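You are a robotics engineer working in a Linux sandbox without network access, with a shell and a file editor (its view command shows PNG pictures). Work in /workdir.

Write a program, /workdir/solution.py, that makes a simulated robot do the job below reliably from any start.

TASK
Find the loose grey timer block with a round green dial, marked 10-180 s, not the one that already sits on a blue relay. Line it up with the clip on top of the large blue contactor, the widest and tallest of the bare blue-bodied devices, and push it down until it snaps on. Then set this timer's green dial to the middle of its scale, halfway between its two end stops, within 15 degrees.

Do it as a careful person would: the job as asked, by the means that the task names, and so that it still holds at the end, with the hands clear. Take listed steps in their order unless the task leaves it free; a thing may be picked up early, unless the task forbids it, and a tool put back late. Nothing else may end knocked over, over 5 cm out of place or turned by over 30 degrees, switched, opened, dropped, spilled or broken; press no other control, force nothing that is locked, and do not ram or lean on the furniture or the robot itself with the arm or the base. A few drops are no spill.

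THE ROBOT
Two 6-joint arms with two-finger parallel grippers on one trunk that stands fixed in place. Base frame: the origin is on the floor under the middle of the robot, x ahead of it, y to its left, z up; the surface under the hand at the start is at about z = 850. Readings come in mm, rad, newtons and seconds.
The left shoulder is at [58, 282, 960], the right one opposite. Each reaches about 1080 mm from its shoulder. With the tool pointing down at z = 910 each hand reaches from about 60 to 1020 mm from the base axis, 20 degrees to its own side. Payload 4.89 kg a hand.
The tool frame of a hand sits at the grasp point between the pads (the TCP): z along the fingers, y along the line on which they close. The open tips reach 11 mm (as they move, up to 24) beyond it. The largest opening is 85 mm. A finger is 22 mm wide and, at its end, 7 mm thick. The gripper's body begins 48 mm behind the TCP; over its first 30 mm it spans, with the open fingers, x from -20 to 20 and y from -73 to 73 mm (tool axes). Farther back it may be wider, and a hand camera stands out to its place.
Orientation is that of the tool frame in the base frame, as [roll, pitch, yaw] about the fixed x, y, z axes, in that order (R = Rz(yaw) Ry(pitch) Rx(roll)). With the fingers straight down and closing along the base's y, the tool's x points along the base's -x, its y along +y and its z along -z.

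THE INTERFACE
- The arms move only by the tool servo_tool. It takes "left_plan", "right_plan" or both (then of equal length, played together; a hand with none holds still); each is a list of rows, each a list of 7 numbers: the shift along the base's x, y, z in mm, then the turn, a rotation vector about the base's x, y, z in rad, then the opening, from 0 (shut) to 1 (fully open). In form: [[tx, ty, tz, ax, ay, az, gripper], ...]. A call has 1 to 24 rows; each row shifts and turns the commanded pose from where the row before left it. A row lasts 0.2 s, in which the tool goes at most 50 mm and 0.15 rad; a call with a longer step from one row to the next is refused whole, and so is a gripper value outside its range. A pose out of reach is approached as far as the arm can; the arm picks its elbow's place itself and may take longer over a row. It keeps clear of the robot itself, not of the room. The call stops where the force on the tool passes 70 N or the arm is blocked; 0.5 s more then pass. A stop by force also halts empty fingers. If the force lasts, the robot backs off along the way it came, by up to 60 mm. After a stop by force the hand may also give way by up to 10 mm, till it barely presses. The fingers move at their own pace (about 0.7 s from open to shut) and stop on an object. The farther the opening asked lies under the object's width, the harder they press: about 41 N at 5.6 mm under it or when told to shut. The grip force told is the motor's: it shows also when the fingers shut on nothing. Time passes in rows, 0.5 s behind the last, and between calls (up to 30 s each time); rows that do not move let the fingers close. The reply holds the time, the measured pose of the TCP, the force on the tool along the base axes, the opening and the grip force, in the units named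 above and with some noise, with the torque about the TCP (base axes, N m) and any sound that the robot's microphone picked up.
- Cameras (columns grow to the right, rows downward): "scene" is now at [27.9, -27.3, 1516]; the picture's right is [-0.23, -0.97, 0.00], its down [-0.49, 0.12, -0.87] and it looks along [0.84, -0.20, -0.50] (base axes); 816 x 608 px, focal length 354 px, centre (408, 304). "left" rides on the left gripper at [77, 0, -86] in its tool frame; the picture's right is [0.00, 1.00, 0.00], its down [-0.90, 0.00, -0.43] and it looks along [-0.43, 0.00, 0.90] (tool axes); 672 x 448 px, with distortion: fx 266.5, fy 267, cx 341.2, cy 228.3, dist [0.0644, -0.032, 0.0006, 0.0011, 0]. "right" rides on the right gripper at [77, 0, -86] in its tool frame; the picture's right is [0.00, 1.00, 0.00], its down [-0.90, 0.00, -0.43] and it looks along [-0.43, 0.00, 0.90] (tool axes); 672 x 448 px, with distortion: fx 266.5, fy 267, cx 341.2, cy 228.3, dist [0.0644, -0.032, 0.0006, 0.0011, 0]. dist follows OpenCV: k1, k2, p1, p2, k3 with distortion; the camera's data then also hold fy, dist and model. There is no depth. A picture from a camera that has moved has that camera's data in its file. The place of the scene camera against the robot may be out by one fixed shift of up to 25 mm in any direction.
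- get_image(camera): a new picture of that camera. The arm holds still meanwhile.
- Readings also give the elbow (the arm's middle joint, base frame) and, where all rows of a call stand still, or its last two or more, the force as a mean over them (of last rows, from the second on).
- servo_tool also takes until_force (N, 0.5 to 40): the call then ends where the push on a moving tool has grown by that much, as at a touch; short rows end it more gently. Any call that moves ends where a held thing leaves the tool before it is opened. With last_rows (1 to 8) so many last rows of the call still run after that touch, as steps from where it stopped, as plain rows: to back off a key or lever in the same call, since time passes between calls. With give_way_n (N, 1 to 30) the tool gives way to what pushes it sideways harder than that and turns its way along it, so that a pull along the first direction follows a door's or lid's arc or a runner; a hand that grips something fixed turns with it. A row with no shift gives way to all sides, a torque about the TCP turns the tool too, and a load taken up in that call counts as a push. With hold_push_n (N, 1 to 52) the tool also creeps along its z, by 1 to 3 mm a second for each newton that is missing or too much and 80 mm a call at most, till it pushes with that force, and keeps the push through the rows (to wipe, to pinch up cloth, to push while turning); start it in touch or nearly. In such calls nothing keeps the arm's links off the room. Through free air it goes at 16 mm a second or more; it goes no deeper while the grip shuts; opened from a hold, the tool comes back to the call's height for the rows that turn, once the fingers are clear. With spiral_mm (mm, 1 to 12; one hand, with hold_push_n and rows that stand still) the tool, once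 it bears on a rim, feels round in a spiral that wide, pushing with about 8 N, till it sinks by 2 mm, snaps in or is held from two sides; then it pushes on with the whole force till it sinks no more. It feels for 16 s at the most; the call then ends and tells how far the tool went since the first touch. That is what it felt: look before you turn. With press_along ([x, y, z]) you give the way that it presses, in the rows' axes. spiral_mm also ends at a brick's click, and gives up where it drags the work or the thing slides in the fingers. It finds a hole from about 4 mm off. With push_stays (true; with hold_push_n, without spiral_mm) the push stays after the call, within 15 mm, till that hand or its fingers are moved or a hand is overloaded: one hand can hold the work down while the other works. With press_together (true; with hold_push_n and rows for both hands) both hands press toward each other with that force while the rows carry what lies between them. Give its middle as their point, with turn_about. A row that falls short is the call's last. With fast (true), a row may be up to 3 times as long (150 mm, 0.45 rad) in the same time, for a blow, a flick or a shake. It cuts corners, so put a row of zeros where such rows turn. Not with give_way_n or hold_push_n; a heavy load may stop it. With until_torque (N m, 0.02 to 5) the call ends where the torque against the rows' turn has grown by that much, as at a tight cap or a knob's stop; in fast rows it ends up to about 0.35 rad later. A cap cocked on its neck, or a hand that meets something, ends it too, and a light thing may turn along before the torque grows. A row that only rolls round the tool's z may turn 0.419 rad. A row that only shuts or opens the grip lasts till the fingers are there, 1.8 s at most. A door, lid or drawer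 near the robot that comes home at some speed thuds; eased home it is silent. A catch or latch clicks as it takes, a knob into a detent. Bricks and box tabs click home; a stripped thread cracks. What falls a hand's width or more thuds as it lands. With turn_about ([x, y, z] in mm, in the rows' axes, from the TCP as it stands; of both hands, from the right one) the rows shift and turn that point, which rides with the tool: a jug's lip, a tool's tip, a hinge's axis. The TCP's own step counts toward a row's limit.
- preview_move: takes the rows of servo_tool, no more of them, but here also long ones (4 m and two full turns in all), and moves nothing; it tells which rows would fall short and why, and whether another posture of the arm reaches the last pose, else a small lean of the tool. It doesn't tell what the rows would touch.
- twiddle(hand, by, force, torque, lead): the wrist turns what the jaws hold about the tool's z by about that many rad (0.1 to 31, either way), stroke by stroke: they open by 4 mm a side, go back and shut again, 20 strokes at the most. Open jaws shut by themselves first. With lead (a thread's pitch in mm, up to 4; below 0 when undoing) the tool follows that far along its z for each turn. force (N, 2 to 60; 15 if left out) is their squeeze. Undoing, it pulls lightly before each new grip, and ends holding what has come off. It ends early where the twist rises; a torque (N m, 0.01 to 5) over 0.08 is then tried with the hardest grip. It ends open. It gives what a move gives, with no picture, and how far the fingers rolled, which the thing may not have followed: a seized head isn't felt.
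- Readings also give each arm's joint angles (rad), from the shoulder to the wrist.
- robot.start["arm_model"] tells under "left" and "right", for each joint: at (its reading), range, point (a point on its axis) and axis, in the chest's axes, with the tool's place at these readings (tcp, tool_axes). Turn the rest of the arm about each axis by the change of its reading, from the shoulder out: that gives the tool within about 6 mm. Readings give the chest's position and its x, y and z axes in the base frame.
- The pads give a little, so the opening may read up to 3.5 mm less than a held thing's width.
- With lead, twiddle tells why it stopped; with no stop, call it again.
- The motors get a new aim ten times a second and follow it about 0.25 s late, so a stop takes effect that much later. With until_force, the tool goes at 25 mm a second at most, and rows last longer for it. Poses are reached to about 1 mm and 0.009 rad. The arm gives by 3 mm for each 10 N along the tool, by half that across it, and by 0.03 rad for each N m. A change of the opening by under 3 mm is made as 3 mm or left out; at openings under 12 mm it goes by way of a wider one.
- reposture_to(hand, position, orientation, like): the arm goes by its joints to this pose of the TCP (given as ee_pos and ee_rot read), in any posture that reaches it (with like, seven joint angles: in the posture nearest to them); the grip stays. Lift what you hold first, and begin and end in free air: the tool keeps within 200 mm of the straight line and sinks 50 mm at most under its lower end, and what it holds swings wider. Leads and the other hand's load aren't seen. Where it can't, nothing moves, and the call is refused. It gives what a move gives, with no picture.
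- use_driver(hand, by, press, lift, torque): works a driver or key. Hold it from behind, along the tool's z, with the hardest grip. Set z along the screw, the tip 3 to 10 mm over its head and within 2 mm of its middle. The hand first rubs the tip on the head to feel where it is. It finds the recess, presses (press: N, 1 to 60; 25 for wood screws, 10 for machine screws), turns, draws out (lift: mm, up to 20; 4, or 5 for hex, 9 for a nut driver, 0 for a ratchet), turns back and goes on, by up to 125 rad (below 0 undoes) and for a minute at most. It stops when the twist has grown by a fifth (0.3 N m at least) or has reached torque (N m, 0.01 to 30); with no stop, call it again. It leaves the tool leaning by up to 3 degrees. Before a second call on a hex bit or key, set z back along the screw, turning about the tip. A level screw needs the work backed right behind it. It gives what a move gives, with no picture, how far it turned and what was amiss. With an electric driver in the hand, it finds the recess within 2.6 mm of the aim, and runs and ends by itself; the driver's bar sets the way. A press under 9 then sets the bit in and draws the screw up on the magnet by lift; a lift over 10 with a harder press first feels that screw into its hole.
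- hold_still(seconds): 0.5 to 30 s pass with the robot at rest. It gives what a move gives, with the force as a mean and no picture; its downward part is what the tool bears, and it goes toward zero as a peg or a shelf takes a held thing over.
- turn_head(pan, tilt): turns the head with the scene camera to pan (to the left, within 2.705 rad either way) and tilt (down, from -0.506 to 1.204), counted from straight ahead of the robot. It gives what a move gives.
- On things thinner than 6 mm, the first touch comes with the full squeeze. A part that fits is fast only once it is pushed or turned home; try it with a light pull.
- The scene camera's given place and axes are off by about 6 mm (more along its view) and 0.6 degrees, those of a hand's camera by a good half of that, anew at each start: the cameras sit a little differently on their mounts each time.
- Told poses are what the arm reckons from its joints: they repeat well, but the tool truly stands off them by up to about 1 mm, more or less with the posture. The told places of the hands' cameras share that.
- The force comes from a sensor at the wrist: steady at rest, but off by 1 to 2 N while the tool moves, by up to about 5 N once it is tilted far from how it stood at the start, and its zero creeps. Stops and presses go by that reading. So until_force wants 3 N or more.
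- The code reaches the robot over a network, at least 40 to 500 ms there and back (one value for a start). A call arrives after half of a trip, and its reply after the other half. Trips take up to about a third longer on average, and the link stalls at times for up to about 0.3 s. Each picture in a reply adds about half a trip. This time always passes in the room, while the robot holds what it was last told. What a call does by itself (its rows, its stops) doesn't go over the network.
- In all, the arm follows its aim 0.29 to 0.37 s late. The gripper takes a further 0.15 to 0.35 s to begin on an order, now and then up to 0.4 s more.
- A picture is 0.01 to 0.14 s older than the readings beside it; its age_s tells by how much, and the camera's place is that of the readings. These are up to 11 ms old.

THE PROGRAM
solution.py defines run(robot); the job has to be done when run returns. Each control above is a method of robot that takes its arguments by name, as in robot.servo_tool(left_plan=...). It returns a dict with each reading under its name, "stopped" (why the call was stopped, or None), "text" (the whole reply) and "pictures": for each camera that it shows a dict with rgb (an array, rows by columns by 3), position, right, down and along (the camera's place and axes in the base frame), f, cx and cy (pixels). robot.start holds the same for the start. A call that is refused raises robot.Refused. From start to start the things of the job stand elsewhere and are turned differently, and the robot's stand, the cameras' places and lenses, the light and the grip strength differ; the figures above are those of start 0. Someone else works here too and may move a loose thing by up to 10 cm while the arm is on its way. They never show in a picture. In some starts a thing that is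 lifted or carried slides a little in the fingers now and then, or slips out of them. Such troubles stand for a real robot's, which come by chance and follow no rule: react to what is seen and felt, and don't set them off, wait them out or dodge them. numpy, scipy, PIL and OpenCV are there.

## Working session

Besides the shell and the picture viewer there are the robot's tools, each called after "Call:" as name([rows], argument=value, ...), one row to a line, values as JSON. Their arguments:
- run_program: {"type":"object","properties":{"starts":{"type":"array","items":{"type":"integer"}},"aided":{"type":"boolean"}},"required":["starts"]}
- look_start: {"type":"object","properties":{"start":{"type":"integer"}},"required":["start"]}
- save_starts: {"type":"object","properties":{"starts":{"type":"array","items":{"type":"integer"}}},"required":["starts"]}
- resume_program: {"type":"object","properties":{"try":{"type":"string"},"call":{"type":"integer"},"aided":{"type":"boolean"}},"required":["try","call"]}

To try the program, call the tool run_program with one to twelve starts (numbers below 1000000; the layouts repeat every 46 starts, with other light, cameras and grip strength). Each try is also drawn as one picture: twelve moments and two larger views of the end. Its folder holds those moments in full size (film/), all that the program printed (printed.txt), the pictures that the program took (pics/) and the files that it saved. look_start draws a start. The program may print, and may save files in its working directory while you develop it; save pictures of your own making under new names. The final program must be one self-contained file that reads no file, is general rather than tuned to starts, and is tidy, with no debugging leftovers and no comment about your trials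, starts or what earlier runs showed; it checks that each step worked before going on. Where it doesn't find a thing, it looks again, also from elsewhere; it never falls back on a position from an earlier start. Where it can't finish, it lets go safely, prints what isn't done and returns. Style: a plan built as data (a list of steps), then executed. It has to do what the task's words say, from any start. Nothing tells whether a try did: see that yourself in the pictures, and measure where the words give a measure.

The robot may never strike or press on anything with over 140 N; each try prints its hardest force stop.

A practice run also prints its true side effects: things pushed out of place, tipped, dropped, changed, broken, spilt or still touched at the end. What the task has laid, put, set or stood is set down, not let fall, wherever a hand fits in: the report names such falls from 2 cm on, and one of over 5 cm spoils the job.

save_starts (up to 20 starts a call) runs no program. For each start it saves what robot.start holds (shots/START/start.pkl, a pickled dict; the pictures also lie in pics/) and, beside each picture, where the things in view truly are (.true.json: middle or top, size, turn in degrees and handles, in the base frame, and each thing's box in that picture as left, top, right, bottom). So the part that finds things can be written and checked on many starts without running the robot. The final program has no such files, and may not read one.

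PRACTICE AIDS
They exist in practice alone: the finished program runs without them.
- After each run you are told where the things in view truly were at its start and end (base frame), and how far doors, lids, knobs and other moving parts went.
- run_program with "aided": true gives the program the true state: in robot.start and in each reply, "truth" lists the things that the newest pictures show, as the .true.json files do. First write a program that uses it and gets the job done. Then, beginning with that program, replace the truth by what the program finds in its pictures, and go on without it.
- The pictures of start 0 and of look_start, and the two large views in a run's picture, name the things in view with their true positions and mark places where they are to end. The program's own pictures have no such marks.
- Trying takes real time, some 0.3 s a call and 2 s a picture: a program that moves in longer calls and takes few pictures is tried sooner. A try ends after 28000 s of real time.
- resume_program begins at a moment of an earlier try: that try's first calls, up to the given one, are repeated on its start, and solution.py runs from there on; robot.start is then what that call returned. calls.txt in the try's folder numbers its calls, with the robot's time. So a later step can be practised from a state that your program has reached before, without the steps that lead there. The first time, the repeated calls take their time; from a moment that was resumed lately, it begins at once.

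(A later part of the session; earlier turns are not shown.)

```bash
cd /workdir && cat src/e_job.py
```

```text
# ----------------------------------------------------------------- the steps

SURVEY = [[(770, -110), (770, 10)], [(690, -50), (690, 70)], [(830, -200), (830, -80)], [(790, 90), (790, 190)]]


# How the timer sits in the jaws: its place in the tool's axes, its yaw counted from the
# hand's heading, and the hand's tilt at which it is level.
Hold = namedtuple("Hold", "place yaw tilt")


class Job:
    """The steps of the job and what is known so far."""

    def __init__(self, robot):
        self.hands = [Hand(robot, "right"), Hand(robot, "left")]
        self.hand = self.hands[0]
        self.poses = {}                 # of the two parts, by name
        self.nudged = np.zeros(5)
        self.surveys = 0
        self.false_leads = []
        self.move = None
        self.held = None
        self.handled = False
        self.seated = False

    # ---- looking

    def standing(self):
        return [(part, self.poses[part.name]) for part in (TIMER, CONTACTOR)]

    def use(self, hand):
        """Work with this hand from now on; the other one waits out of the way."""
        self.hand = hand
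        for other in self.hands:
            if other is not hand:
                other.park()

    def view(self, part, roll, tilt, distance, slant):
        """A picture of the part's top from as near to the wished view as can be."""
        hand = self.hand
        top = self.poses[part.name][:3] + part.size[2] * UP
        pose = best_view(hand, top, roll, radians(tilt), distance, radians(slant), self.standing())
        if pose is None:
            raise Setback(f"no free view of the {part.name}")
        hand.opening = 85
        hand.fly(pose)
        return hand.look()

    def update(self, part, shot, half=120):
        """Measure a part that stands about where it was.  How far it lies from there, or None."""
        seen = sight(shot, part, self.foot(part), half)
        return seen and self.note(seen)

    def foot(self, part):
        height = self.hand.eye.bench + SEAT * (self.seated and part is TIMER)
        return np.array([*self.poses[part.name][:2], height])

    def note(self, seen):
        part, before = seen.part, self.poses[seen.part.name]
        pose = seen.at_height(self.foot(part)[2])
        pose[3] = before[3] + wrap(pose[3] - before[3], pi if part is TIMER else 2 * pi)
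        self.poses[part.name] = pose
        return np.hypot(*(pose - before)[:2]) + 40 * abs(pose - before)[3]

    def stray(self, looks, shots, foot, half, contactor):
        """The look and pose of a timer that may have fallen out of the jaws, so lies in or by the lane."""
        def allowed(place):
            return abs(place[1] - self.hand.home[1]) < STRAY and gap(place[None], CONTACTOR, contactor) > 12

        return best_fit(shots, looks, foot, half, allowed, self.false_leads, rise=35)

    def doubt(self, part):
        """A close look does not bear out the survey: the next one is taken from elsewhere."""
        self.surveys += 1
        self.false_leads.append(self.poses[part.name][:2])
        return Setback(f"the {part.name} does not show from close by")

    def roll(self, inward=0):
        """An angle of the last joint this many degrees short of its nearer limit."""
        return math.copysign(ROLL_LIMIT - radians(inward), self.hand.posture(self.hand.aim)[1])

    def calibrate(self):
        """Learn how the working hand's camera sits, from several views of the two parts."""
        eye = self.hand.eye
        groups = {part.name: [] for part in (TIMER, CONTACTOR)}
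        views = [(CONTACTOR, self.roll(5), 45, 170, 30), (CONTACTOR, self.roll(45), 35, 215, 25),
                 (TIMER, self.roll(75), 25, 175, 15), (TIMER, self.roll(5), 55, 165, 25),
                 (TIMER, self.roll(5), 25, 150, 0)]
        for wanted, *view in views:
            shot = self.view(wanted, *view)
            for part, pose in self.standing():
                near = np.linalg.norm(shot.place - pose[:3] - part.size[2] * UP) < 240
                seen = (near or part is wanted) and sight(shot, part, self.foot(part), 120)
                if not seen or len(seen.numbers) < 0.8 * len(part.screws):
                    continue
                group = groups[part.name]
                if group and np.hypot(*(seen.pose - group[0].pose)[:2]) > 18:
                    group.clear()
                group.append(seen.like(group[0]) if group and part is TIMER else seen)
                self.note(seen)
        rarer = min((TIMER, CONTACTOR), key=lambda part: len(groups[part.name]))
        if not groups[rarer.name] or sum(map(len, groups.values())) < 4:
            raise self.doubt(rarer)
        if not eye.calibrate(list(groups.values())):
            raise Setback("the close views do not agree")
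        for group in groups.values():
            self.note(group[-1])

    # ---- steps

    def find(self):
        """The timer that stands on the bench itself, and the tallest bare contactor."""
        self.use(self.hands[0])
        hand = self.hand
        contactor = timer = None
        for _ in SURVEY:
            stations = SURVEY[self.surveys % len(SURVEY)]
            shots = []
            for station in stations:
                hand.opening = 85
                hand.fly(hand.raised(pose_of([*station, BENCH + 260], radians(-15), radians(35))))
                shots.append(hand.look())
            middle = np.array([*np.mean(stations, axis=0) + [130, 0], hand.eye.bench])
            contactor = contactor or best_fit(shots, [CONTACTOR], middle, 300)
            if not timer and not self.handled:
                timer = best_fit(shots, [TIMER], middle, 300, false_leads=self.false_leads)
            elif not timer and contactor:
                timer = self.stray([TIMER, *FALLEN], shots, middle, 300, contactor[1])
            if contactor and timer:
                self.poses = {part.name: pose for part, pose in (contactor, timer)}
                for arm in self.hands:
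                    if not self.handled:
                        arm.home = np.array([*self.poses["timer"][:2], BENCH])
                return
            self.surveys += 1
        raise Setback("the timer or the contactor is not in sight")

    def stand_up(self):
        """A timer that has slipped out of the jaws may have fallen over, or stand askew on something."""
        if not self.handled:
            return
        for _ in range(6):
            shots = [self.view(TIMER, self.roll(inward), 25, 170, slant) for inward, slant in ((5, 0), (75, 20))]
            search = shots, self.foot(TIMER), 70, self.poses["contactor"]
            fallen = self.stray(FALLEN, *search)
            square = any(self.update(TIMER, shot, 70) is not None for shot in (shots[:1] if fallen else shots))
            found = (TIMER, self.poses["timer"]) if square else fallen or self.stray([TIMER], *search)
            if not found:
                raise self.doubt(TIMER)
            look, pose = found
            pose[2] = self.hand.eye.bench
            for arm in self.hands:
                arm.glimpse = pose[:3] + 12 * lies(look) * level(pose[3]), shots
            if square:
                return
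            scene = self.hands, look, pose, self.poses["contactor"]
            self.put_right(look is not TIMER and tipping(*scene) or laying(*scene))
        raise Setback("the timer will not stand")

    def put_right(self, move):
        """Take a timer that lies or stands amiss, and set it down as the move says.
        Fingers that come down on something low beside it close from there."""
        debug('fallen', move and (move.arm.side, move.take[:3], np.degrees(move.take[3:]), move.leave[:3], np.degrees(move.leave[3:])))
        if move is None:
            raise Setback("the hand has no room at the timer")
        self.use(move.arm)
        hand = self.hand
        lift = lift_for(move, self.poses["contactor"])
        hand.opening = WIDE
        hand.fly(moved(move.take, 100 * UP))
        if hand.feel(move.take, step=5, force=6):
            hand.move(moved(move.take, (hand.aim[2] + 4 - move.take[2]) * UP))
        short = hand.aim[2] - move.take[2]
        debug('short', short)
        if short > 34:
            for arm in self.hands:
                arm.balks.append(move.take)
            raise Setback("something is in the way of the hand")
        hand.jaws(0)
        self.handled = True
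        debug('fallen grip', hand.width)
        if hand.width < 30:
            raise Setback("the timer is not in the jaws")
        hand.move(moved(hand.aim, lift * UP), step=10)
        hand.move(moved(move.leave, (short + lift) * UP), step=15)
        hand.move(moved(move.leave, (short + 25) * UP), step=10)
        self.let_go(WIDE)
        self.poses["timer"] = pose_of([*move.leave[:2], hand.eye.bench], 0)

    def measure(self):
        """Both parts' exact poses, and which end of the timer bears the index mark."""
        if not self.hand.eye.calibrated:
            self.calibrate()
        for inward in (5, 40, 75):
            shot = self.view(TIMER, self.roll(inward), 25, 150, 0)
            if self.update(TIMER, shot) is not None:
                self.poses["timer"], clearness = index_side(shot, self.poses["timer"])
                if clearness > 0.12:
                    break
        else:
            raise self.doubt(TIMER)
        if self.update(CONTACTOR, self.view(CONTACTOR, self.roll(5), 45, 180, 30)) is None:
            raise self.doubt(CONTACTOR)

    def arrange(self):
        """Turn the timer, or if need be the contactor, until one arm can do the carry."""
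        for _ in range(8):
            timer, contactor = self.poses["timer"], self.poses["contactor"]
            move = self.move = next_move(self.hands, timer, contactor, self.nudged)
            if move is None:
                if not placings(self.hands, contactor):
                    raise Setback("the contactor is out of reach")
                self.put_right(laying(self.hands, TIMER, timer, contactor))
                self.measure()
                continue
            self.use(move.arm)
            if not self.hand.eye.calibrated:
                self.hand.fly(self.hand.raised(move.take))
                self.calibrate()
            elif move.kind == "timer":
                self.turn_timer(move)
            elif move.kind == "contactor":
                self.slide_contactor(move)
            else:
                return
        raise Setback("the parts will not come into reach")

    def take_timer(self, move):
        """Close the jaws on the timer, after a last look from just above it."""
        hand = self.hand
        quarter = pi / 2 * round((move.take[3] - self.poses["timer"][3]) / (pi / 2))
        for _ in range(3):
            timer = self.poses["timer"]
            grasp = hand.wound(grasp_pose(timer, timer[3] + quarter, move.take[4]))
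            if not hand.reachable(grasp, 4):
                raise Setback("the timer has been moved")
            hand.opening = width_across(timer, grasp[3]) + 12
            hand.fly(moved(grasp, (BENCH + 100 + corner(grasp[4])[1] - grasp[2]) * UP))
            off = self.update(TIMER, hand.look())
            if off is None or off > 15:
                raise Setback("the timer has been moved")
            if off < 6:
                break
        timer = self.poses["timer"]
        grasp = hand.wound(grasp_pose(timer, timer[3] + quarter, move.take[4]))
        hand.move(pose_of([*grasp[:2], hand.aim[2]], *grasp[3:]))
        hand.reach_down(grasp)
        hand.jaws(0)
        self.handled = True
        self.hold(timer)
        if abs(hand.width - width_across(timer, grasp[3])) > 3:
            raise Setback("the timer is not square in the jaws")

    def hold(self, timer):
        hand = self.hand
        now = hand.pose()
        self.held = Hold(hand.axes.T @ (timer[:3] - hand.place), timer[3] - now[3], now[4] - timer[4])

    def held_pose(self):
        """Where the held timer should be, going by the last measurement."""
        hand = self.hand
        return pose_of(hand.place + hand.axes @ self.held.place, hand.pose()[3] + self.held.yaw)

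    def check_grip(self):
        if self.hand.width < 38:
            self.held = None
            raise Setback("the timer has slipped out of the jaws")

    def see_held(self, shot):
        """Measure how the timer sits in the jaws now.  Gives its pitch."""
        self.check_grip()
        timer = sight_held(shot, self.held_pose(), self.hand.axes[:, 1])
        if timer is None:
            raise Setback("the timer has slid in the jaws")
        self.hold(timer)
        return timer[4]

    def let_go(self, opening):
        """Set what is held down on what is under it, open and rise."""
        hand = self.hand
        hand.feel(pose_of([*hand.aim[:2], hand.eye.bench + 15], *hand.aim[3:]), step=2.5)
        if self.held is not None:
            self.poses["timer"], self.held = self.held_pose(), None
        hand.jaws(min(85, opening))
        hand.move(moved(hand.aim, 45 * UP), step=15)

    def turn_timer(self, move):
        hand = self.hand
        self.take_timer(move)
        hand.move(moved(hand.aim, 4 * UP))
        hand.trace(hand.arc(self.poses["timer"][:3], move.leave[3] - move.take[3]))
        self.check_grip()
        self.let_go(hand.width + 12)
        if self.update(TIMER, hand.look()) is None:
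            raise Setback("the timer does not show after its turn")

    def slide_contactor(self, move):
        hand = self.hand
        planned = self.poses["contactor"]
        hand.opening = 85
        hand.fly(moved(move.take, 25 * UP))
        off = self.update(CONTACTOR, hand.look())
        if off is None or off > 8:
            raise Setback("the contactor has been moved")
        start = self.poses["contactor"]
        take, leave = (shifted(pose, planned, start) for pose in (move.take, move.leave))
        hand.move(moved(take, 25 * UP))
        hand.reach_down(take)
        hand.jaws(0)
        if hand.width < 50:
            raise Setback("the contactor is not in the jaws")
        self.poses["contactor"] = shifted(start, take, leave)
        self.nudged += self.poses["contactor"] - start
        hand.move(leave, step=4, turn=0.03)
        hand.jaws(85)
        hand.move(moved(hand.aim, 25 * UP))
        if self.update(CONTACTOR, self.view(CONTACTOR, self.roll(5), 45, 180, 30)) is None:
            raise Setback("the contactor does not show after its turn")

    def pick_up(self):
        """Lift the timer till it will pass over the contactor, however it has come to sit in the jaws."""
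        hand = self.hand
        self.take_timer(self.move)
        hand.move(moved(hand.aim, (SEAT + HOVER) * UP), step=10)
        pitch = self.see_held(hand.look())
        low = hand.eye.bench + SEAT + HOVER - self.held_pose()[2] + 25 * abs(sin(pitch))
        if low > 3:
            hand.move(moved(hand.aim, low * UP), step=10)

    def line_up(self):
        """Look at the held timer and the contactor together: the hand's pose that seats it."""
        hand = self.hand
        settled = False
        for _ in range(6):
            seated = self.seating()
            if not (can_seat(hand, seated, 3) and hand.direct(hand.aim, look_pose(seated))):
                raise Setback("the clip is out of this grasp's reach")
            if settled:
                return seated
            hand.move(look_pose(seated), step=25)
            shot = hand.look()
            pitch = self.see_held(shot)
            off = self.update(CONTACTOR, shot)
            if off is None:
                raise Setback("the contactor is not where it was")
            settled = off < 12 and abs(pitch) < radians(5)
        raise Setback("the parts do not stay in place")

    def seating(self):
        """The hand's pose that has the held timer level on the contactor's clip."""
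        contactor, planned = self.poses["contactor"], self.move.leave[3]
        pose = pose_of([0, 0, 0], planned + wrap(contactor[3] - self.held.yaw - planned, pi), self.held.tilt)
        return moved(pose, contactor[:3] + SEAT * UP - tool_axes(pose) @ self.held.place)

    def push_home(self, seated, force):
        """Push the timer straight down; where it lands on the clip's rim, feel round for the way in.
        True if it is heard to snap, or holds to a light pull."""
        hand = self.hand
        hand.snapped = False
        free = hand.rest()
        self.check_grip()
        if not hand.feel(moved(seated, -8 * UP), step=1.5) and not hand.snapped:
            return False
        debug('touch', hand.place - seated[:3], hand.force - free, hand.snapped)
        if not hand.snapped:
            hand.press(force, spiral_mm=3)
            debug('spiral', hand.place - seated[:3], hand.force - free, hand.snapped)
        if not hand.snapped and force > 20:
            hand.press(force)
            debug('push', hand.place - seated[:3], hand.force - free, hand.snapped)
        hand.ease(free)
        if hand.snapped:
            return True
        home = hand.aim
        hand.move(moved(home, 5 * UP), step=2)
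        fast = (free - hand.rest())[2] > 2.5
        debug('pull', hand.force - free)
        if fast:
            hand.move(home, step=2)
        return fast

    def snap_on(self):
        hand = self.hand
        for force in (15, 15, 25, 35, 46):
            seated = self.line_up()
            hand.move(moved(seated, HOVER * UP), step=25)
            if not hand.feel(moved(seated, 9 * UP), step=5, force=8):
                hand.trim()
                if self.push_home(seated, force):
                    self.seated = True
                    self.poses["timer"], self.held = self.held_pose(), None
                    hand.jaws(hand.width + 12)
                    hand.move(moved(hand.aim, 20 * UP), step=10)
                    return
            hand.move(moved(seated, HOVER * UP), step=15)
        raise Setback("the timer does not snap on")

    def dial_error(self):
        """How far the dial has yet to be turned, from a fresh picture."""
        hand = self.hand
        for view in (None, (self.roll(5), 35, 150, 10), (self.roll(40), 45, 170, 25)):
            shot = self.view(TIMER, *view) if view else hand.look()
            if self.update(TIMER, shot) is not None:
                turn, score = read_dial(shot, self.poses["timer"])
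                debug('dial', np.degrees(turn), score, np.degrees(self.poses["timer"][3]))
                if score > 0.55:
                    return turn
        raise Setback("the dial cannot be read")

    def set_dial(self):
        """Turn the dial in strokes, pressing down so that the contactor stays put."""
        higher = 0
        for _ in range(20):
            turn = self.dial_error()
            if abs(turn) <= radians(4):
                return
            dial = self.poses["timer"][:3] + 49.5 * UP
            for hand in sorted(self.hands, key=lambda hand: hand is not self.hand):
                stroke = dial_stroke(hand, dial, turn, hand.aim[3])
                if stroke:
                    break
            else:
                raise Setback("the dial is out of reach")
            self.use(hand)
            tilt, start, end = stroke
            hand.opening = 48
            hand.fly(moved(dial_pose(dial, start, tilt), 20 * UP))
            off = self.update(TIMER, hand.look(), 40)
            if off is None or off > 10:
                continue
            dial = self.poses["timer"][:3] + (49.5 + higher) * UP
            grip = dial_pose(dial, start, tilt)
            hand.move(moved(grip, 10 * UP))
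            hand.trim()
            if hand.feel(grip, step=2):
                hand.move(moved(hand.aim, 1.5 * UP))
            hand.jaws(0)
            debug('grip', hand.width, hand.place - grip[:3], np.degrees(stroke))
            if 30 < hand.width < 39:
                hand.move(moved(hand.aim, -14 * UP), step=3)
                hand.follow(hand.arc(dial, end - start))
                debug('turned', hand.place - swung(grip, dial, end - start)[:3], hand.force, _R.last[hand.side + '_ft_torque'][2])
                hand.move(moved(hand.aim, 14 * UP), step=5)
            else:
                higher += math.copysign(1.5, hand.width - 34)
            hand.jaws(48)
            hand.move(moved(hand.aim, 20 * UP), step=10)
        raise Setback("the dial does not reach mid-scale")

    def withdraw(self):
        for hand in self.hands:
            hand.move(hand.raised(hand.aim))

    def make_safe(self):
        """After a setback: put down what is held, open, and get clear."""
        hand = self.hand
        hand.rest()
        if hand.opening == 0 and hand.width > 30:
            if self.held is not None and self.held_pose()[2] > hand.eye.bench + 30:
                if math.dist(hand.aim[:2], self.move.take[:2]) > 25:
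                    hand.move(hand.raised(hand.aim), step=15)
                    hand.move(hand.raised(self.move.take), step=25)
                hand.move(moved(self.move.take, 60 * UP), step=15)
            self.let_go(hand.width + 12)
        self.held = None
        hand.jaws(max(hand.opening, 60))
        hand.move(hand.raised(hand.aim))


# Each step: what it does, how, and the step to go back to if it does not work out.
Step = namedtuple("Step", "text action back_to")
PLAN = [
    Step("find the timer and the contactor", Job.find, Job.find),
    Step("stand the timer up if it has fallen", Job.stand_up, Job.find),
    Step("measure both from close by", Job.measure, Job.find),
    Step("bring them within one arm's reach", Job.arrange, Job.find),
    Step("pick up the timer", Job.pick_up, Job.find),
    Step("snap it onto the contactor", Job.snap_on, Job.find),
    Step("set the dial to mid-scale", Job.set_dial, Job.set_dial),
    Step("take the hands away", Job.withdraw, Job.withdraw),
]
SETBACKS = 20


def run(robot):
    job = Job(robot)
    actions = [step.action for step in PLAN]
    index = setbacks = 0
    while index < len(PLAN):
        step = PLAN[index]
        try:
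            step.action(job)
            debug('done', step.text)
            index += 1
        except (Setback, robot.Refused) as trouble:
            print(f"Could not {step.text}: {trouble}.")
            setbacks += 1
            try:
                job.make_safe()
            except (Setback, robot.Refused) as more:
                print(f"Could not get clear: {more}.")
            if setbacks > SETBACKS:
                print("Not done: " + "; ".join(step.text for step in PLAN[index:]) + ".")
                return
            index = actions.index(step.back_to)
    print("The timer is on the contactor and its dial is at mid-scale.")
```

```bash
cd /workdir && cat src/a_head.py src/b_vision.py
```

```text
"""Snap the loose timer block onto the large contactor and set its dial to mid-scale.

Lengths are in mm and angles in rad, in the robot's base frame.  A hand's pose is
[x, y, z, heading, tilt]: the jaws close level, across the heading, the camera is on
the side of the heading, and the fingers lean from straight down toward it by the tilt.
A part's pose is [x, y, z, yaw, pitch], taken at the middle of its underside.
"""
import math
from collections import namedtuple
from functools import cached_property, lru_cache
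from itertools import groupby, islice, permutations, product
from math import cos, pi, radians, sin

import cv2
import numpy as np
from scipy.optimize import least_squares
from scipy.spatial.transform import Rotation

UP = np.array([0.0, 0.0, 1.0])
BENCH = 850.0


# ------------------------------------------------------------------ geometry

def level(angle):
    return np.array([cos(angle), sin(angle), 0.0])


def wrap(angle, period=2 * pi):
    return (angle + period / 2) % period - period / 2


def spin(axis, angle=1.0):
    return cv2.Rodrigues(np.asarray(axis, float) * angle)[0]


def pose_of(place, heading, tilt=0.0):
    return np.array([*place, heading, tilt], float)


def moved(pose, shift):
    return pose + np.array([*shift, 0, 0])


def swung(pose, centre, angle):
    """The pose turned about the plumb line through `centre`."""
    return pose_of(centre + spin(UP, angle) @ (pose[:3] - centre), pose[3] + angle, pose[4])


def shifted(pose, before, after):
    """The pose, kept in place against a part that has gone from `before` to `after`."""
    return moved(swung(pose, before[:3], after[3] - before[3]), (after - before)[:3])


def placed(points, pose, axis=0 * UP):
    """A part's points, taken from its own axes into the base frame; it pitches about `axis`."""
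    return points @ (spin(axis, pose[4]) @ spin(UP, pose[3])).T + pose[:3]


def tool_axes(pose):
    """The tool's x, y and z as columns."""
    c, s, ct, st = cos(pose[3]), sin(pose[3]), cos(pose[4]), sin(pose[4])
    return np.array([[c * ct, s, c * st], [s * ct, -c, s * st], [st, 0, -ct]])


# ----------------------------------------------------------------- the parts

def paint(cell, patches):
    """Sample points (x, y, z, lightness, greenness) of patches that are laid one over
    another.  A patch is (x, y, z, radius or (half width, half depth), lightness, greenness)."""
    x, y = (grid.ravel() for grid in np.meshgrid(*[np.arange(-60 + cell / 2, 60, cell)] * 2))
    points = np.column_stack([x, y, np.full((len(x), 3), np.nan)])
    for cx, cy, z, size, light, green in patches:
        if np.isscalar(size):
            inside = np.hypot(x - cx, y - cy) <= size
        else:
            inside = (abs(x - cx) <= size[0]) & (abs(y - cy) <= size[1])
        points[inside, 2:] = z, light, green
    return points[np.isfinite(points[:, 2])]


# size: outer box; spot: colour, height, inner and outer radius of a telling patch on top;
# screws: x, y, z and radius of the dark ring round each head; face: the top's looks;
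# green: the picture's layer that the face's green is compared with; near_twin: the turn
# after which the top looks nearly the same; mark: the likeness that it takes to pass.
Part = namedtuple("Part", "name size spot screws face green near_twin mark", defaults=["mild_green", pi, 0.5])

TIMER_SCREWS = [(x, y, 48.2, 3.05) for x in (-16.4, 16.4) for y in (-15.5, 15.5)]
TIMER = Part("timer", (43, 52, 57.5), ("pale_green", 57.5, 11, 22), np.array(TIMER_SCREWS), paint(1.25, [
    (0, 0, 49.5, (21, 21), 0.3, 0.03),
    *[(x, y, z, r, 0.1, 0.0) for x, y, z, r in TIMER_SCREWS],
    *[(x, y, z, 0.7 * r, 0.5, 0.0) for x, y, z, r in TIMER_SCREWS],
    (0, 0, 57.5, 17.5, 0.9, 0.3)]), "pale_green", pi / 2)

CONTACTOR_SCREWS = ([(x, y, 86.3, 3.8) for x in (-19.6, -5.1, 9.4) for y in (-25.4, 25.4)]
                    + [(22.9, y, 86.3, 2.9) for y in (-20.5, 20.5)])
CONTACTOR = Part("contactor", (56, 85, 92), ("green", 91, 2, 8), np.array(CONTACTOR_SCREWS), paint(1.5, [
    (0, 0, 89, (27.5, 18.7), 0.0, -0.2),
    *[(-5, y, 87, (22.3, 6.9), 1.2, 0.0) for y in (-25.4, 25.4)],
    *[(22.5, y, 87, (4.6, 4.9), 1.2, 0.0) for y in (-21, 21)],
    *[(x, y, z, r, 0.6, 0.0) for x, y, z, r in CONTACTOR_SCREWS],
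    *[(0, y, 90, (10.5, 1.5), 0.5, -0.1) for y in (-10.6, 10.6)],
    (0, 0, 91, (9, 4), 0.75, 0.35)]), "green")

# A fallen timer, with the bench round it: lying, counted from its blue foot with the dial
# toward +x and the release catch hidden or on top, or standing on its dial.
FLANK = [(12, 0, 38, (38, 29), 1.2, 0.0), (0, 0, 41, (14, 18), 0.0, -0.05),
         (24, 0, 43, (10, 22), 0.95, 0.03), (38.5, 0, 38, (4.5, 16), 1.1, 0.25)]
CATCH = [(12, 0, 38, (38, 29), 1.2, 0.0), (-1, 0, 41, (15, 19), 0.0, -0.05), (38.5, 0, 38, (4.5, 14), 1.1, 0.18),
         (24, 0, 46, (10, 22), 0.95, 0.03), (-5, 0, 44, (11, 4.5), 1.1, 0.03), (6, 0, 48, (1.5, 10), 1.0, 0.03)]
LYING = [Part("timer", (86, 50, 50), ("blue", 41, 5, 28), None, paint(1.5, patches)) for patches in (FLANK, CATCH)]
UPENDED = Part("timer", (43, 52, 57.5), ("blue", 57, 4, 28), None, paint(1.5, [
    (0, 0, 45, 44, 1.2, 0.0), (0, 0, 57, (21, 22), 0.7, 0.0),
    (0, 0, 57, (19.5, 17.5), 0.0, -0.05), (0, 0, 57, (10, 5), -0.3, 0.0)]), mark=0.62)
FALLEN = [*LYING, UPENDED]

# The index mark on the timer's top tells its two ends apart.
INDEX = paint(0.25, [(0, 19.6, 49.5, (3.5, 1.0), 1, 0), (0, 19.6, 49.5, (0.8, 1.0), 0, 0)])

# The print on the dial, upright; halfway between the stops it is turned by MID_SCALE.
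MID_SCALE = radians(-19)
LEGEND = paint(0.5, [(0, 0, 57.5, 14.6, 1, 0)] + [(x, y, 57.5, size, 0, 0) for x, y, size in [
    (-0.3, 2.9, (4.6, 1.4)), (-0.5, -1.5, (6.3, 1.2)),
    (10.6, -4.3, (2.1, 1.5)), (-0.3, 11.8, (2.1, 1.5)), (-11.6, -3.8, (3.3, 1.5))]])


# -------------------------------------------------------------------- vision

class Shot:
    """One picture of a hand camera; `eye` holds the correction of that camera's mount."""

    def __init__(self, picture, eye):
        log = self.log = np.log(picture["rgb"].astype(np.float32) + 20)
        self.light = log.mean(axis=2)
        green = cv2.GaussianBlur(log[..., 1] - np.maximum(log[..., 0], log[..., 2]), (0, 0), 0.8)
        green -= np.median(green)
        self.green = green.clip(-0.07, 0.3)
        self.mild_green = np.minimum(green, 1.2 - 2.5 * green).clip(-0.07, 0.3)
        glare = cv2.morphologyEx(np.float32(picture["rgb"][..., 1] > 245), cv2.MORPH_CLOSE, np.ones((3, 3)))
        self.pale_green = np.maximum(self.mild_green, cv2.GaussianBlur(0.27 * glare - 0.07, (0, 0), 0.8))
        blue = cv2.GaussianBlur(log[..., 2] - log[..., 0], (0, 0), 2.5)
        self.blue = 0.2 * (blue - np.median(blue)).clip(0.1, 0.5)
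        self.axes = np.array([picture["right"], picture["down"], picture["along"]], float)
        self.place = np.array(picture["position"], float)
        self.focal = np.array([picture["f"], picture.get("fy", picture["f"])])
        self.middle = np.array([picture["cx"], picture["cy"]])
        self.dist = picture.get("dist", [0] * 5)
        self.eye = eye

    @cached_property
    def bare(self):
        """Where the bare bench shows: wide, even and of the commonest light colour."""
        log = cv2.GaussianBlur(self.log, (0, 0), 1.8)
        light = log.mean(axis=2)
        tint, bright = log - light[..., None], light > np.median(light)
        edges = cv2.morphologyEx(light, cv2.MORPH_GRADIENT, np.ones((5, 5)))
        mask = ((abs(tint - np.median(tint[bright], axis=0)).max(axis=2) < 0.08)
                & (abs(light - np.median(light[bright]) + 0.15) < 0.4) & (edges < 2.6 * np.median(edges[bright])))
        mask = cv2.morphologyEx(cv2.medianBlur(np.uint8(mask), 5), cv2.MORPH_OPEN, np.ones((9, 9)))
        _, labels, stats, _ = cv2.connectedComponentsWithStats(mask)
        return np.float32(mask & (stats[labels, cv2.CC_STAT_AREA] > 20000))

    def project(self, points, fix=None):
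        fix = self.eye.fix if fix is None else fix
        q = ((points - self.place) @ self.axes.T - fix[:3]) @ spin(fix[3:]).T
        depth = np.maximum(q[..., 2], 1e-3)
        x, y = q[..., 0] / depth, q[..., 1] / depth
        k1, k2, p1, p2, k3 = self.dist
        r2 = np.minimum(x * x + y * y, 2.5)
        k = 1 + r2 * (k1 + r2 * (k2 + r2 * k3))
        bent = [x * k + 2 * p1 * x * y + p2 * (r2 + 2 * x * x),
                y * k + 2 * p2 * x * y + p1 * (r2 + 2 * y * y)]
        return np.stack(bent, axis=-1) * self.focal + self.middle

    def sample(self, layers, points):
        """The layers' values where a 2-d array of points falls in the picture."""
        pixels = np.clip(self.project(points), -9, 9999).astype(np.float32)
        return [cv2.remap(layer, pixels, None, cv2.INTER_CUBIC, borderValue=float(layer.mean()))
                for layer in layers]

    def top_view(self, layer, centre, half, cell):
        """A level square round `centre`, seen from straight above; rows run along y."""
        steps = np.arange(-round(half / cell), round(half / cell) + 1) * cell
        x, y = np.meshgrid(steps, steps)
        return self.sample([layer], centre + np.dstack([x, y, 0 * x]))[0]

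    def likeness(self, part, poses):
        """For each pose, the correlation of the picture with the part's painted face standing so."""
        face = part.face
        points = np.array([placed(face[:, :3], pose) for pose in poses])
        light, green = self.sample([self.light, getattr(self, part.green)], points)
        seen = np.hstack([centred(light), 5 * centred(green)])
        painted = np.hstack([centred(face[:, 3]), 5 * centred(face[:, 4])])
        return correlation(seen, painted)


def centred(values):
    return values - values.mean(axis=-1, keepdims=True)


def correlation(rows, pattern):
    return rows @ pattern / (np.linalg.norm(rows, axis=1) * np.linalg.norm(pattern) + 1e-6)


def spots(shots, part, foot, half):
    """Where the part would stand for each patch of its colour and size, clearest first."""
    colour, height, inner, outer = part.spot
    cell = 1.5
    view = np.min([shot.top_view(getattr(shot, colour), foot + height * UP, half + 2 * outer, cell)
                   for shot in shots], axis=0)
    wide, too_wide = (cv2.morphologyEx(view, cv2.MORPH_OPEN, cv2.getStructuringElement(
        cv2.MORPH_ELLIPSE, (2 * round(radius / cell) + 1,) * 2)) for radius in (inner, outer))
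    score = cv2.GaussianBlur(wide - too_wide, (0, 0), (3 + inner / 2) / cell)
    rows, cols = np.nonzero((score == cv2.dilate(score, np.ones((13, 13)))) & (score > 0.02))
    shifts = cell * np.column_stack([cols, rows]) - cell * (len(view) // 2)
    order = [i for i in np.argsort(-score[rows, cols]) if abs(shifts[i]).max() <= half]
    return [foot + [*shifts[i], 0] for i in order[:30]]


def match_face(shots, part, foot):
    """Climb from `foot` to the pose where the part's face fits the pictures best."""
    def best_of(poses):
        scores = np.mean([shot.likeness(part, poses) for shot in shots], axis=0)
        return scores.max(), poses[scores.argmax()]

    asides = (0, -11, 11) if part.screws is None else (0,)      # the catch splits a fallen timer's blue in two
    score, pose = best_of([pose_of(foot + aside * level(yaw + pi / 2), yaw)
                           for yaw, aside in product(np.radians(np.arange(0, 360, 10)), asides)])
    sight = np.mean([shot.place for shot in shots], axis=0) - foot - part.size[2] * UP
    steps = np.array([[1, 0, 0, 0, 0], [0, 1, 0, 0, 0], [0, 0, 0, 0.04, 0],
                      [*(2.5 * sight / np.linalg.norm(sight)), 0, 0]])
    for size in (2, 1, 0.5):
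        for _ in range(14):
            before = score
            score, pose = best_of([pose, *(pose + size * steps), *(pose - size * steps)])
            if score <= before:
                break
    return score, pose


def best_fit(shots, looks, foot, half, allowed=lambda place: True, false_leads=(), rise=16):
    """Which of these looks fits best within `half` of `foot` and at most `rise` over it, and its pose.
    A place counts for less each time that it has proved a false lead."""
    fits = []
    for part in looks:
        for spot in filter(allowed, spots(shots, part, foot, half)):
            score, pose = match_face(shots, part, spot)
            height = pose[2] - foot[2]
            if score > part.mark and -16 < height < rise and allowed(pose[:3]):
                tried = sum(math.dist(pose[:2], lead) < 25 for lead in false_leads)
                fits.append((score - part.mark - abs(height) / 100 - 0.15 * tried, part, pose))
    return max(fits, key=lambda fit: fit[0])[1:] if fits else None


def band(cell, inner, outer, reach):
    """A soft-edged ring that sums to one, in a square of half width `reach`."""
    steps = np.arange(-int(reach / cell), int(reach / cell) + 1) * cell
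    r = np.hypot(*np.meshgrid(steps, steps))
    ring = np.clip((r - inner) / cell + 0.5, 0, 1) * np.clip((outer - r) / cell + 0.5, 0, 1)
    return (ring / ring.sum()).astype(np.float32)


def ring_scores(light, cell, radius):
    """How much each place looks like a dark ring with light inside and outside of it."""
    inside, dark, outside = (band(cell, a * radius, b * radius, 1.35 * radius)
                             for a, b in ((0.4, 0.72), (0.72, 1), (1, 1.35)))
    return cv2.filter2D(light, -1, 0.3 * inside - dark + 0.7 * outside)


def summit(before, at, after):
    return 0.5 * (before - after) / min(before - 2 * at + after, -1e-9)


def find_screws(shot, part, foot, patterns, within):
    """Lay these patterns of the part's screws over the picture, `within` so far of `foot`.
    Gives the best pattern's number, and the numbers and pixels of the screws that show."""
    cell, near = 0.25, 5
    slack = round(within / cell)
    centre = foot + part.screws[0, 2] * UP
    light = shot.top_view(shot.light, centre, abs(np.array(patterns)).max() + within + 6, cell)
    rings = {radius: ring_scores(light, cell, radius) for radius in set(part.screws[:, 3])}
    rings = [rings[radius] for radius in part.screws[:, 3]]
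    loose = [np.sqrt(cv2.dilate(ring, np.ones((3, 3))).clip(0)) for ring in rings]
    mid = len(light) // 2

    def around(layer, i, j, reach):
        return layer[j - reach:j + reach + 1, i - reach:i + reach + 1]

    def lay(which):
        cells = np.rint(patterns[which] / cell).astype(int) + mid
        total = sum(around(layer, *ij, slack) for layer, ij in zip(loose, cells)) / len(cells)
        return total.max(), which, cells + np.unravel_index(total.argmax(), total.shape)[::-1] - slack

    score, which, cells = max(map(lay, range(len(patterns))), key=lambda fit: fit[0])
    numbers, points = [], []
    for number, (i, j) in enumerate(cells):
        patch = around(rings[number], i, j, near)
        v, u = np.unravel_index(patch.argmax(), patch.shape)
        if 0 < min(u, v) and max(u, v) < 2 * near and patch[v, u] > max(0.04, 0.3 * score ** 2):
            offset = [i + u + summit(*patch[v, u - 1:u + 2]), j + v + summit(*patch[v - 1:v + 2, u])]
            numbers.append(number)
            points.append(centre + [*(np.array(offset) - near - mid) * cell, 0])
    return which, numbers, shot.project(np.reshape(points, (-1, 3)))


class Sighting(namedtuple("Sighting", "shot part numbers pixels pose")):
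    """The screws of a part in one picture, and the pose that they give."""

    def misses(self, pose, fix=None):
        """How far, in pixels, the screws lie from where this pose would put them.  Blur
        spreads the pattern a little, so its middle counts for more than its size."""
        points = placed(self.part.screws[self.numbers, :3], pose)
        miss = self.shot.project(points, fix) - self.pixels
        return np.r_[2 * miss.mean(axis=0), 0.4 * (miss - miss.mean(axis=0)).ravel()]

    def doubt(self):
        """The pattern's misfit, plus something for each screw that does not show."""
        return abs(self.misses(self.pose)[2:]).mean() + 0.25 * (1 - len(self.numbers) / len(self.part.screws))

    def like(self, other):
        """A timer's screws look the same after a half turn: number them as `other` does."""
        if abs(wrap(self.pose[3] - other.pose[3])) < pi / 2:
            return self
        return self._replace(numbers=[3 - number for number in self.numbers], pose=self.pose + [0, 0, 0, pi, 0])

    def at_height(self, z):
        """The part's pose, given the height of its underside."""
        fit = least_squares(lambda q: self.misses([*q[:2], z, q[2], 0]), self.pose[[0, 1, 3]])
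        return pose_of([*fit.x[:2], z], fit.x[2])


def fit_screws(shot, part, pose):
    """The sighting whose yaw is within an eighth of a turn of this pose's, if its screws show."""
    pose = pose.copy()
    for turns, scales in ((np.arange(-45, 45, 1.5), np.arange(0.91, 1.1, 0.03)), ([-1, 0, 1], [1])):
        ways = list(product(pose[3] + np.radians(turns), scales))
        patterns = [scale * part.screws[:, :2] @ spin(UP, yaw)[:2, :2].T for yaw, scale in ways]
        which, numbers, pixels = find_screws(shot, part, pose[:3], patterns, 3)
        pose[3] = ways[which][0]
        if len(numbers) < 0.75 * len(part.screws):
            return None
        seen = Sighting(shot, part, numbers, pixels, pose)
        pose[:4] = least_squares(lambda q: seen.misses([*q, 0]), pose[:4]).x
    return seen


def sight(shot, part, foot, half):
    """The part within `half` of `foot`, if the picture shows it well enough to measure."""
    fits = [match_face([shot], part, spot) for spot in spots([shot], part, foot, half)]
    for score, pose in sorted(fits, key=lambda fit: -fit[0]):
        if score > 0.4 and abs(pose[2] - foot[2]) < 20:
            ways = [fit_screws(shot, part, pose + [0, 0, 0, turn, 0]) for turn in (0, part.near_twin)]
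            seen = min(filter(None, ways), key=Sighting.doubt, default=None)
            if seen and seen.doubt() < 0.1 and abs(seen.pose[2] - foot[2]) < 12:
                return seen
    return None


def sight_held(shot, expected, axis):
    """The pose of the timer in the jaws, if it shows.  It may have slid from where it is
    expected, and pitched about `axis`, the line between the pads."""
    def screws_at(pose):
        return placed(TIMER.screws[:, :3], pose, axis)

    def misses(pose, numbers, pixels):
        aside = (pose - expected)[:3] @ axis
        return np.r_[(shot.project(screws_at(pose)[numbers]) - pixels).ravel() / 0.3,
                     aside / 2, (pose[3] - expected[3]) / 0.02, math.asinh(pose[4] / 0.02)]

    fits = []
    for down in (0, 7, 14, 21, -7):
        foot = expected[:3] - down * UP
        sight_line = foot + TIMER.screws[0, 2] * UP - shot.place
        patterns = []
        for pitch, scale in product(np.radians(range(-24, 25, 2)), (0.97, 1, 1.03)):
            rays = centred(screws_at(pose_of(foot, expected[3], pitch)).T).T + sight_line
            patterns.append(scale * centred((rays[:, :2] * sight_line[2] / rays[:, 2:]).T).T)
        _, numbers, pixels = find_screws(shot, TIMER, foot, patterns, 10)
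        if len(numbers) >= 3:
            fit = least_squares(misses, pose_of(foot, expected[3]), x_scale=[1, 1, 1, 0.02, 0.02],
                                args=(numbers, pixels))
            fits.append((fit.cost + 8 * (4 - len(numbers)), Sighting(shot, TIMER, numbers, pixels, fit.x)))
    cost, seen = min(fits, key=lambda fit: fit[0], default=(np.inf, None))
    debug('held cost', cost, len(fits), seen and seen.pose[2] - expected[2], seen and math.degrees(seen.pose[4]))
    if cost > 25 or read_dial(shot, seen.pose, axis)[1] < 0.4:
        return None
    slid = abs(seen.pose[4]) > radians(1.5) or abs(seen.pose[2] - expected[2]) > 2.5
    return seen.pose if slid else seen.at_height(expected[2])


class Eye:
    """What is known of one hand camera: the error of its mount, and the bench's height."""

    def __init__(self):
        self.fix = np.zeros(6)
        self.bench = BENCH
        self.calibrated = False

    def calibrate(self, groups):
        """Make the sightings agree; each group shows one part at rest from several sides."""
        def misses(q):
            poses = [[x, y, q[6], yaw, 0] for x, y, yaw in q[7:].reshape(-1, 3)]
            return np.concatenate(
                [seen.misses(pose, q[:6]) / 0.5 for group, pose in zip(groups, poses) for seen in group]
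                + [q[:3] / 4, q[3:6] / 0.006, [(q[6] - BENCH) / 2]])

        first = np.r_[self.fix, self.bench, np.ravel([group[0].pose[[0, 1, 3]] for group in groups])]
        fit = least_squares(misses, first, loss="soft_l1", x_scale="jac")
        self.error = np.sqrt(np.mean(fit.fun[:-7] ** 2))
        if self.error < 1:
            self.fix, self.bench, self.calibrated = fit.x[:6], fit.x[6], True
        return self.calibrated


def index_side(shot, pose):
    """The timer's pose with its index mark at +y, and how clear that choice is."""
    turns = [pose, pose + [0, 0, 0, pi, 0]]
    line = INDEX[:, 3] == 0
    light, = shot.sample([shot.light], np.array([placed(INDEX[:, :3], turn) for turn in turns]))
    left, right = (light[:, ~line & (side * INDEX[:, 0] > 0)].mean(axis=1) for side in (-1, 1))
    depth = np.minimum(left, right) - light[:, line].mean(axis=1)
    return turns[depth.argmax()], abs(depth[0] - depth[1])


def read_dial(shot, pose, axis=0 * UP):
    """How far the dial has yet to be turned (counter-clockwise from above), and how well
    its print was recognised.  Only thin dark strokes count, so shadows do not."""
    cell, half = 0.25, 72
    x, y = np.meshgrid(*[np.arange(-half, half + 1) * cell] * 2)
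    light, = shot.sample([shot.light], placed(np.dstack([x, y, 0 * x + TIMER.size[2]]), pose, axis))
    ink = cv2.GaussianBlur(cv2.morphologyEx(light, cv2.MORPH_BLACKHAT, np.ones((15, 15))), (0, 0), 2.5)
    ways = list(product((-0.8, 0, 0.8), (-0.8, 0, 0.8), np.radians(range(-180, 180, 2))))
    points = np.array([placed(LEGEND[:, :3], [x, y, 0, MID_SCALE - turn, 0]) for x, y, turn in ways])
    seen = cv2.remap(ink, np.float32(points[..., :2] / cell + half), None, cv2.INTER_LINEAR)
    scores = correlation(centred(seen), centred(-LEGEND[:, 3]))
    return ways[scores.argmax()][2], scores.max()
```

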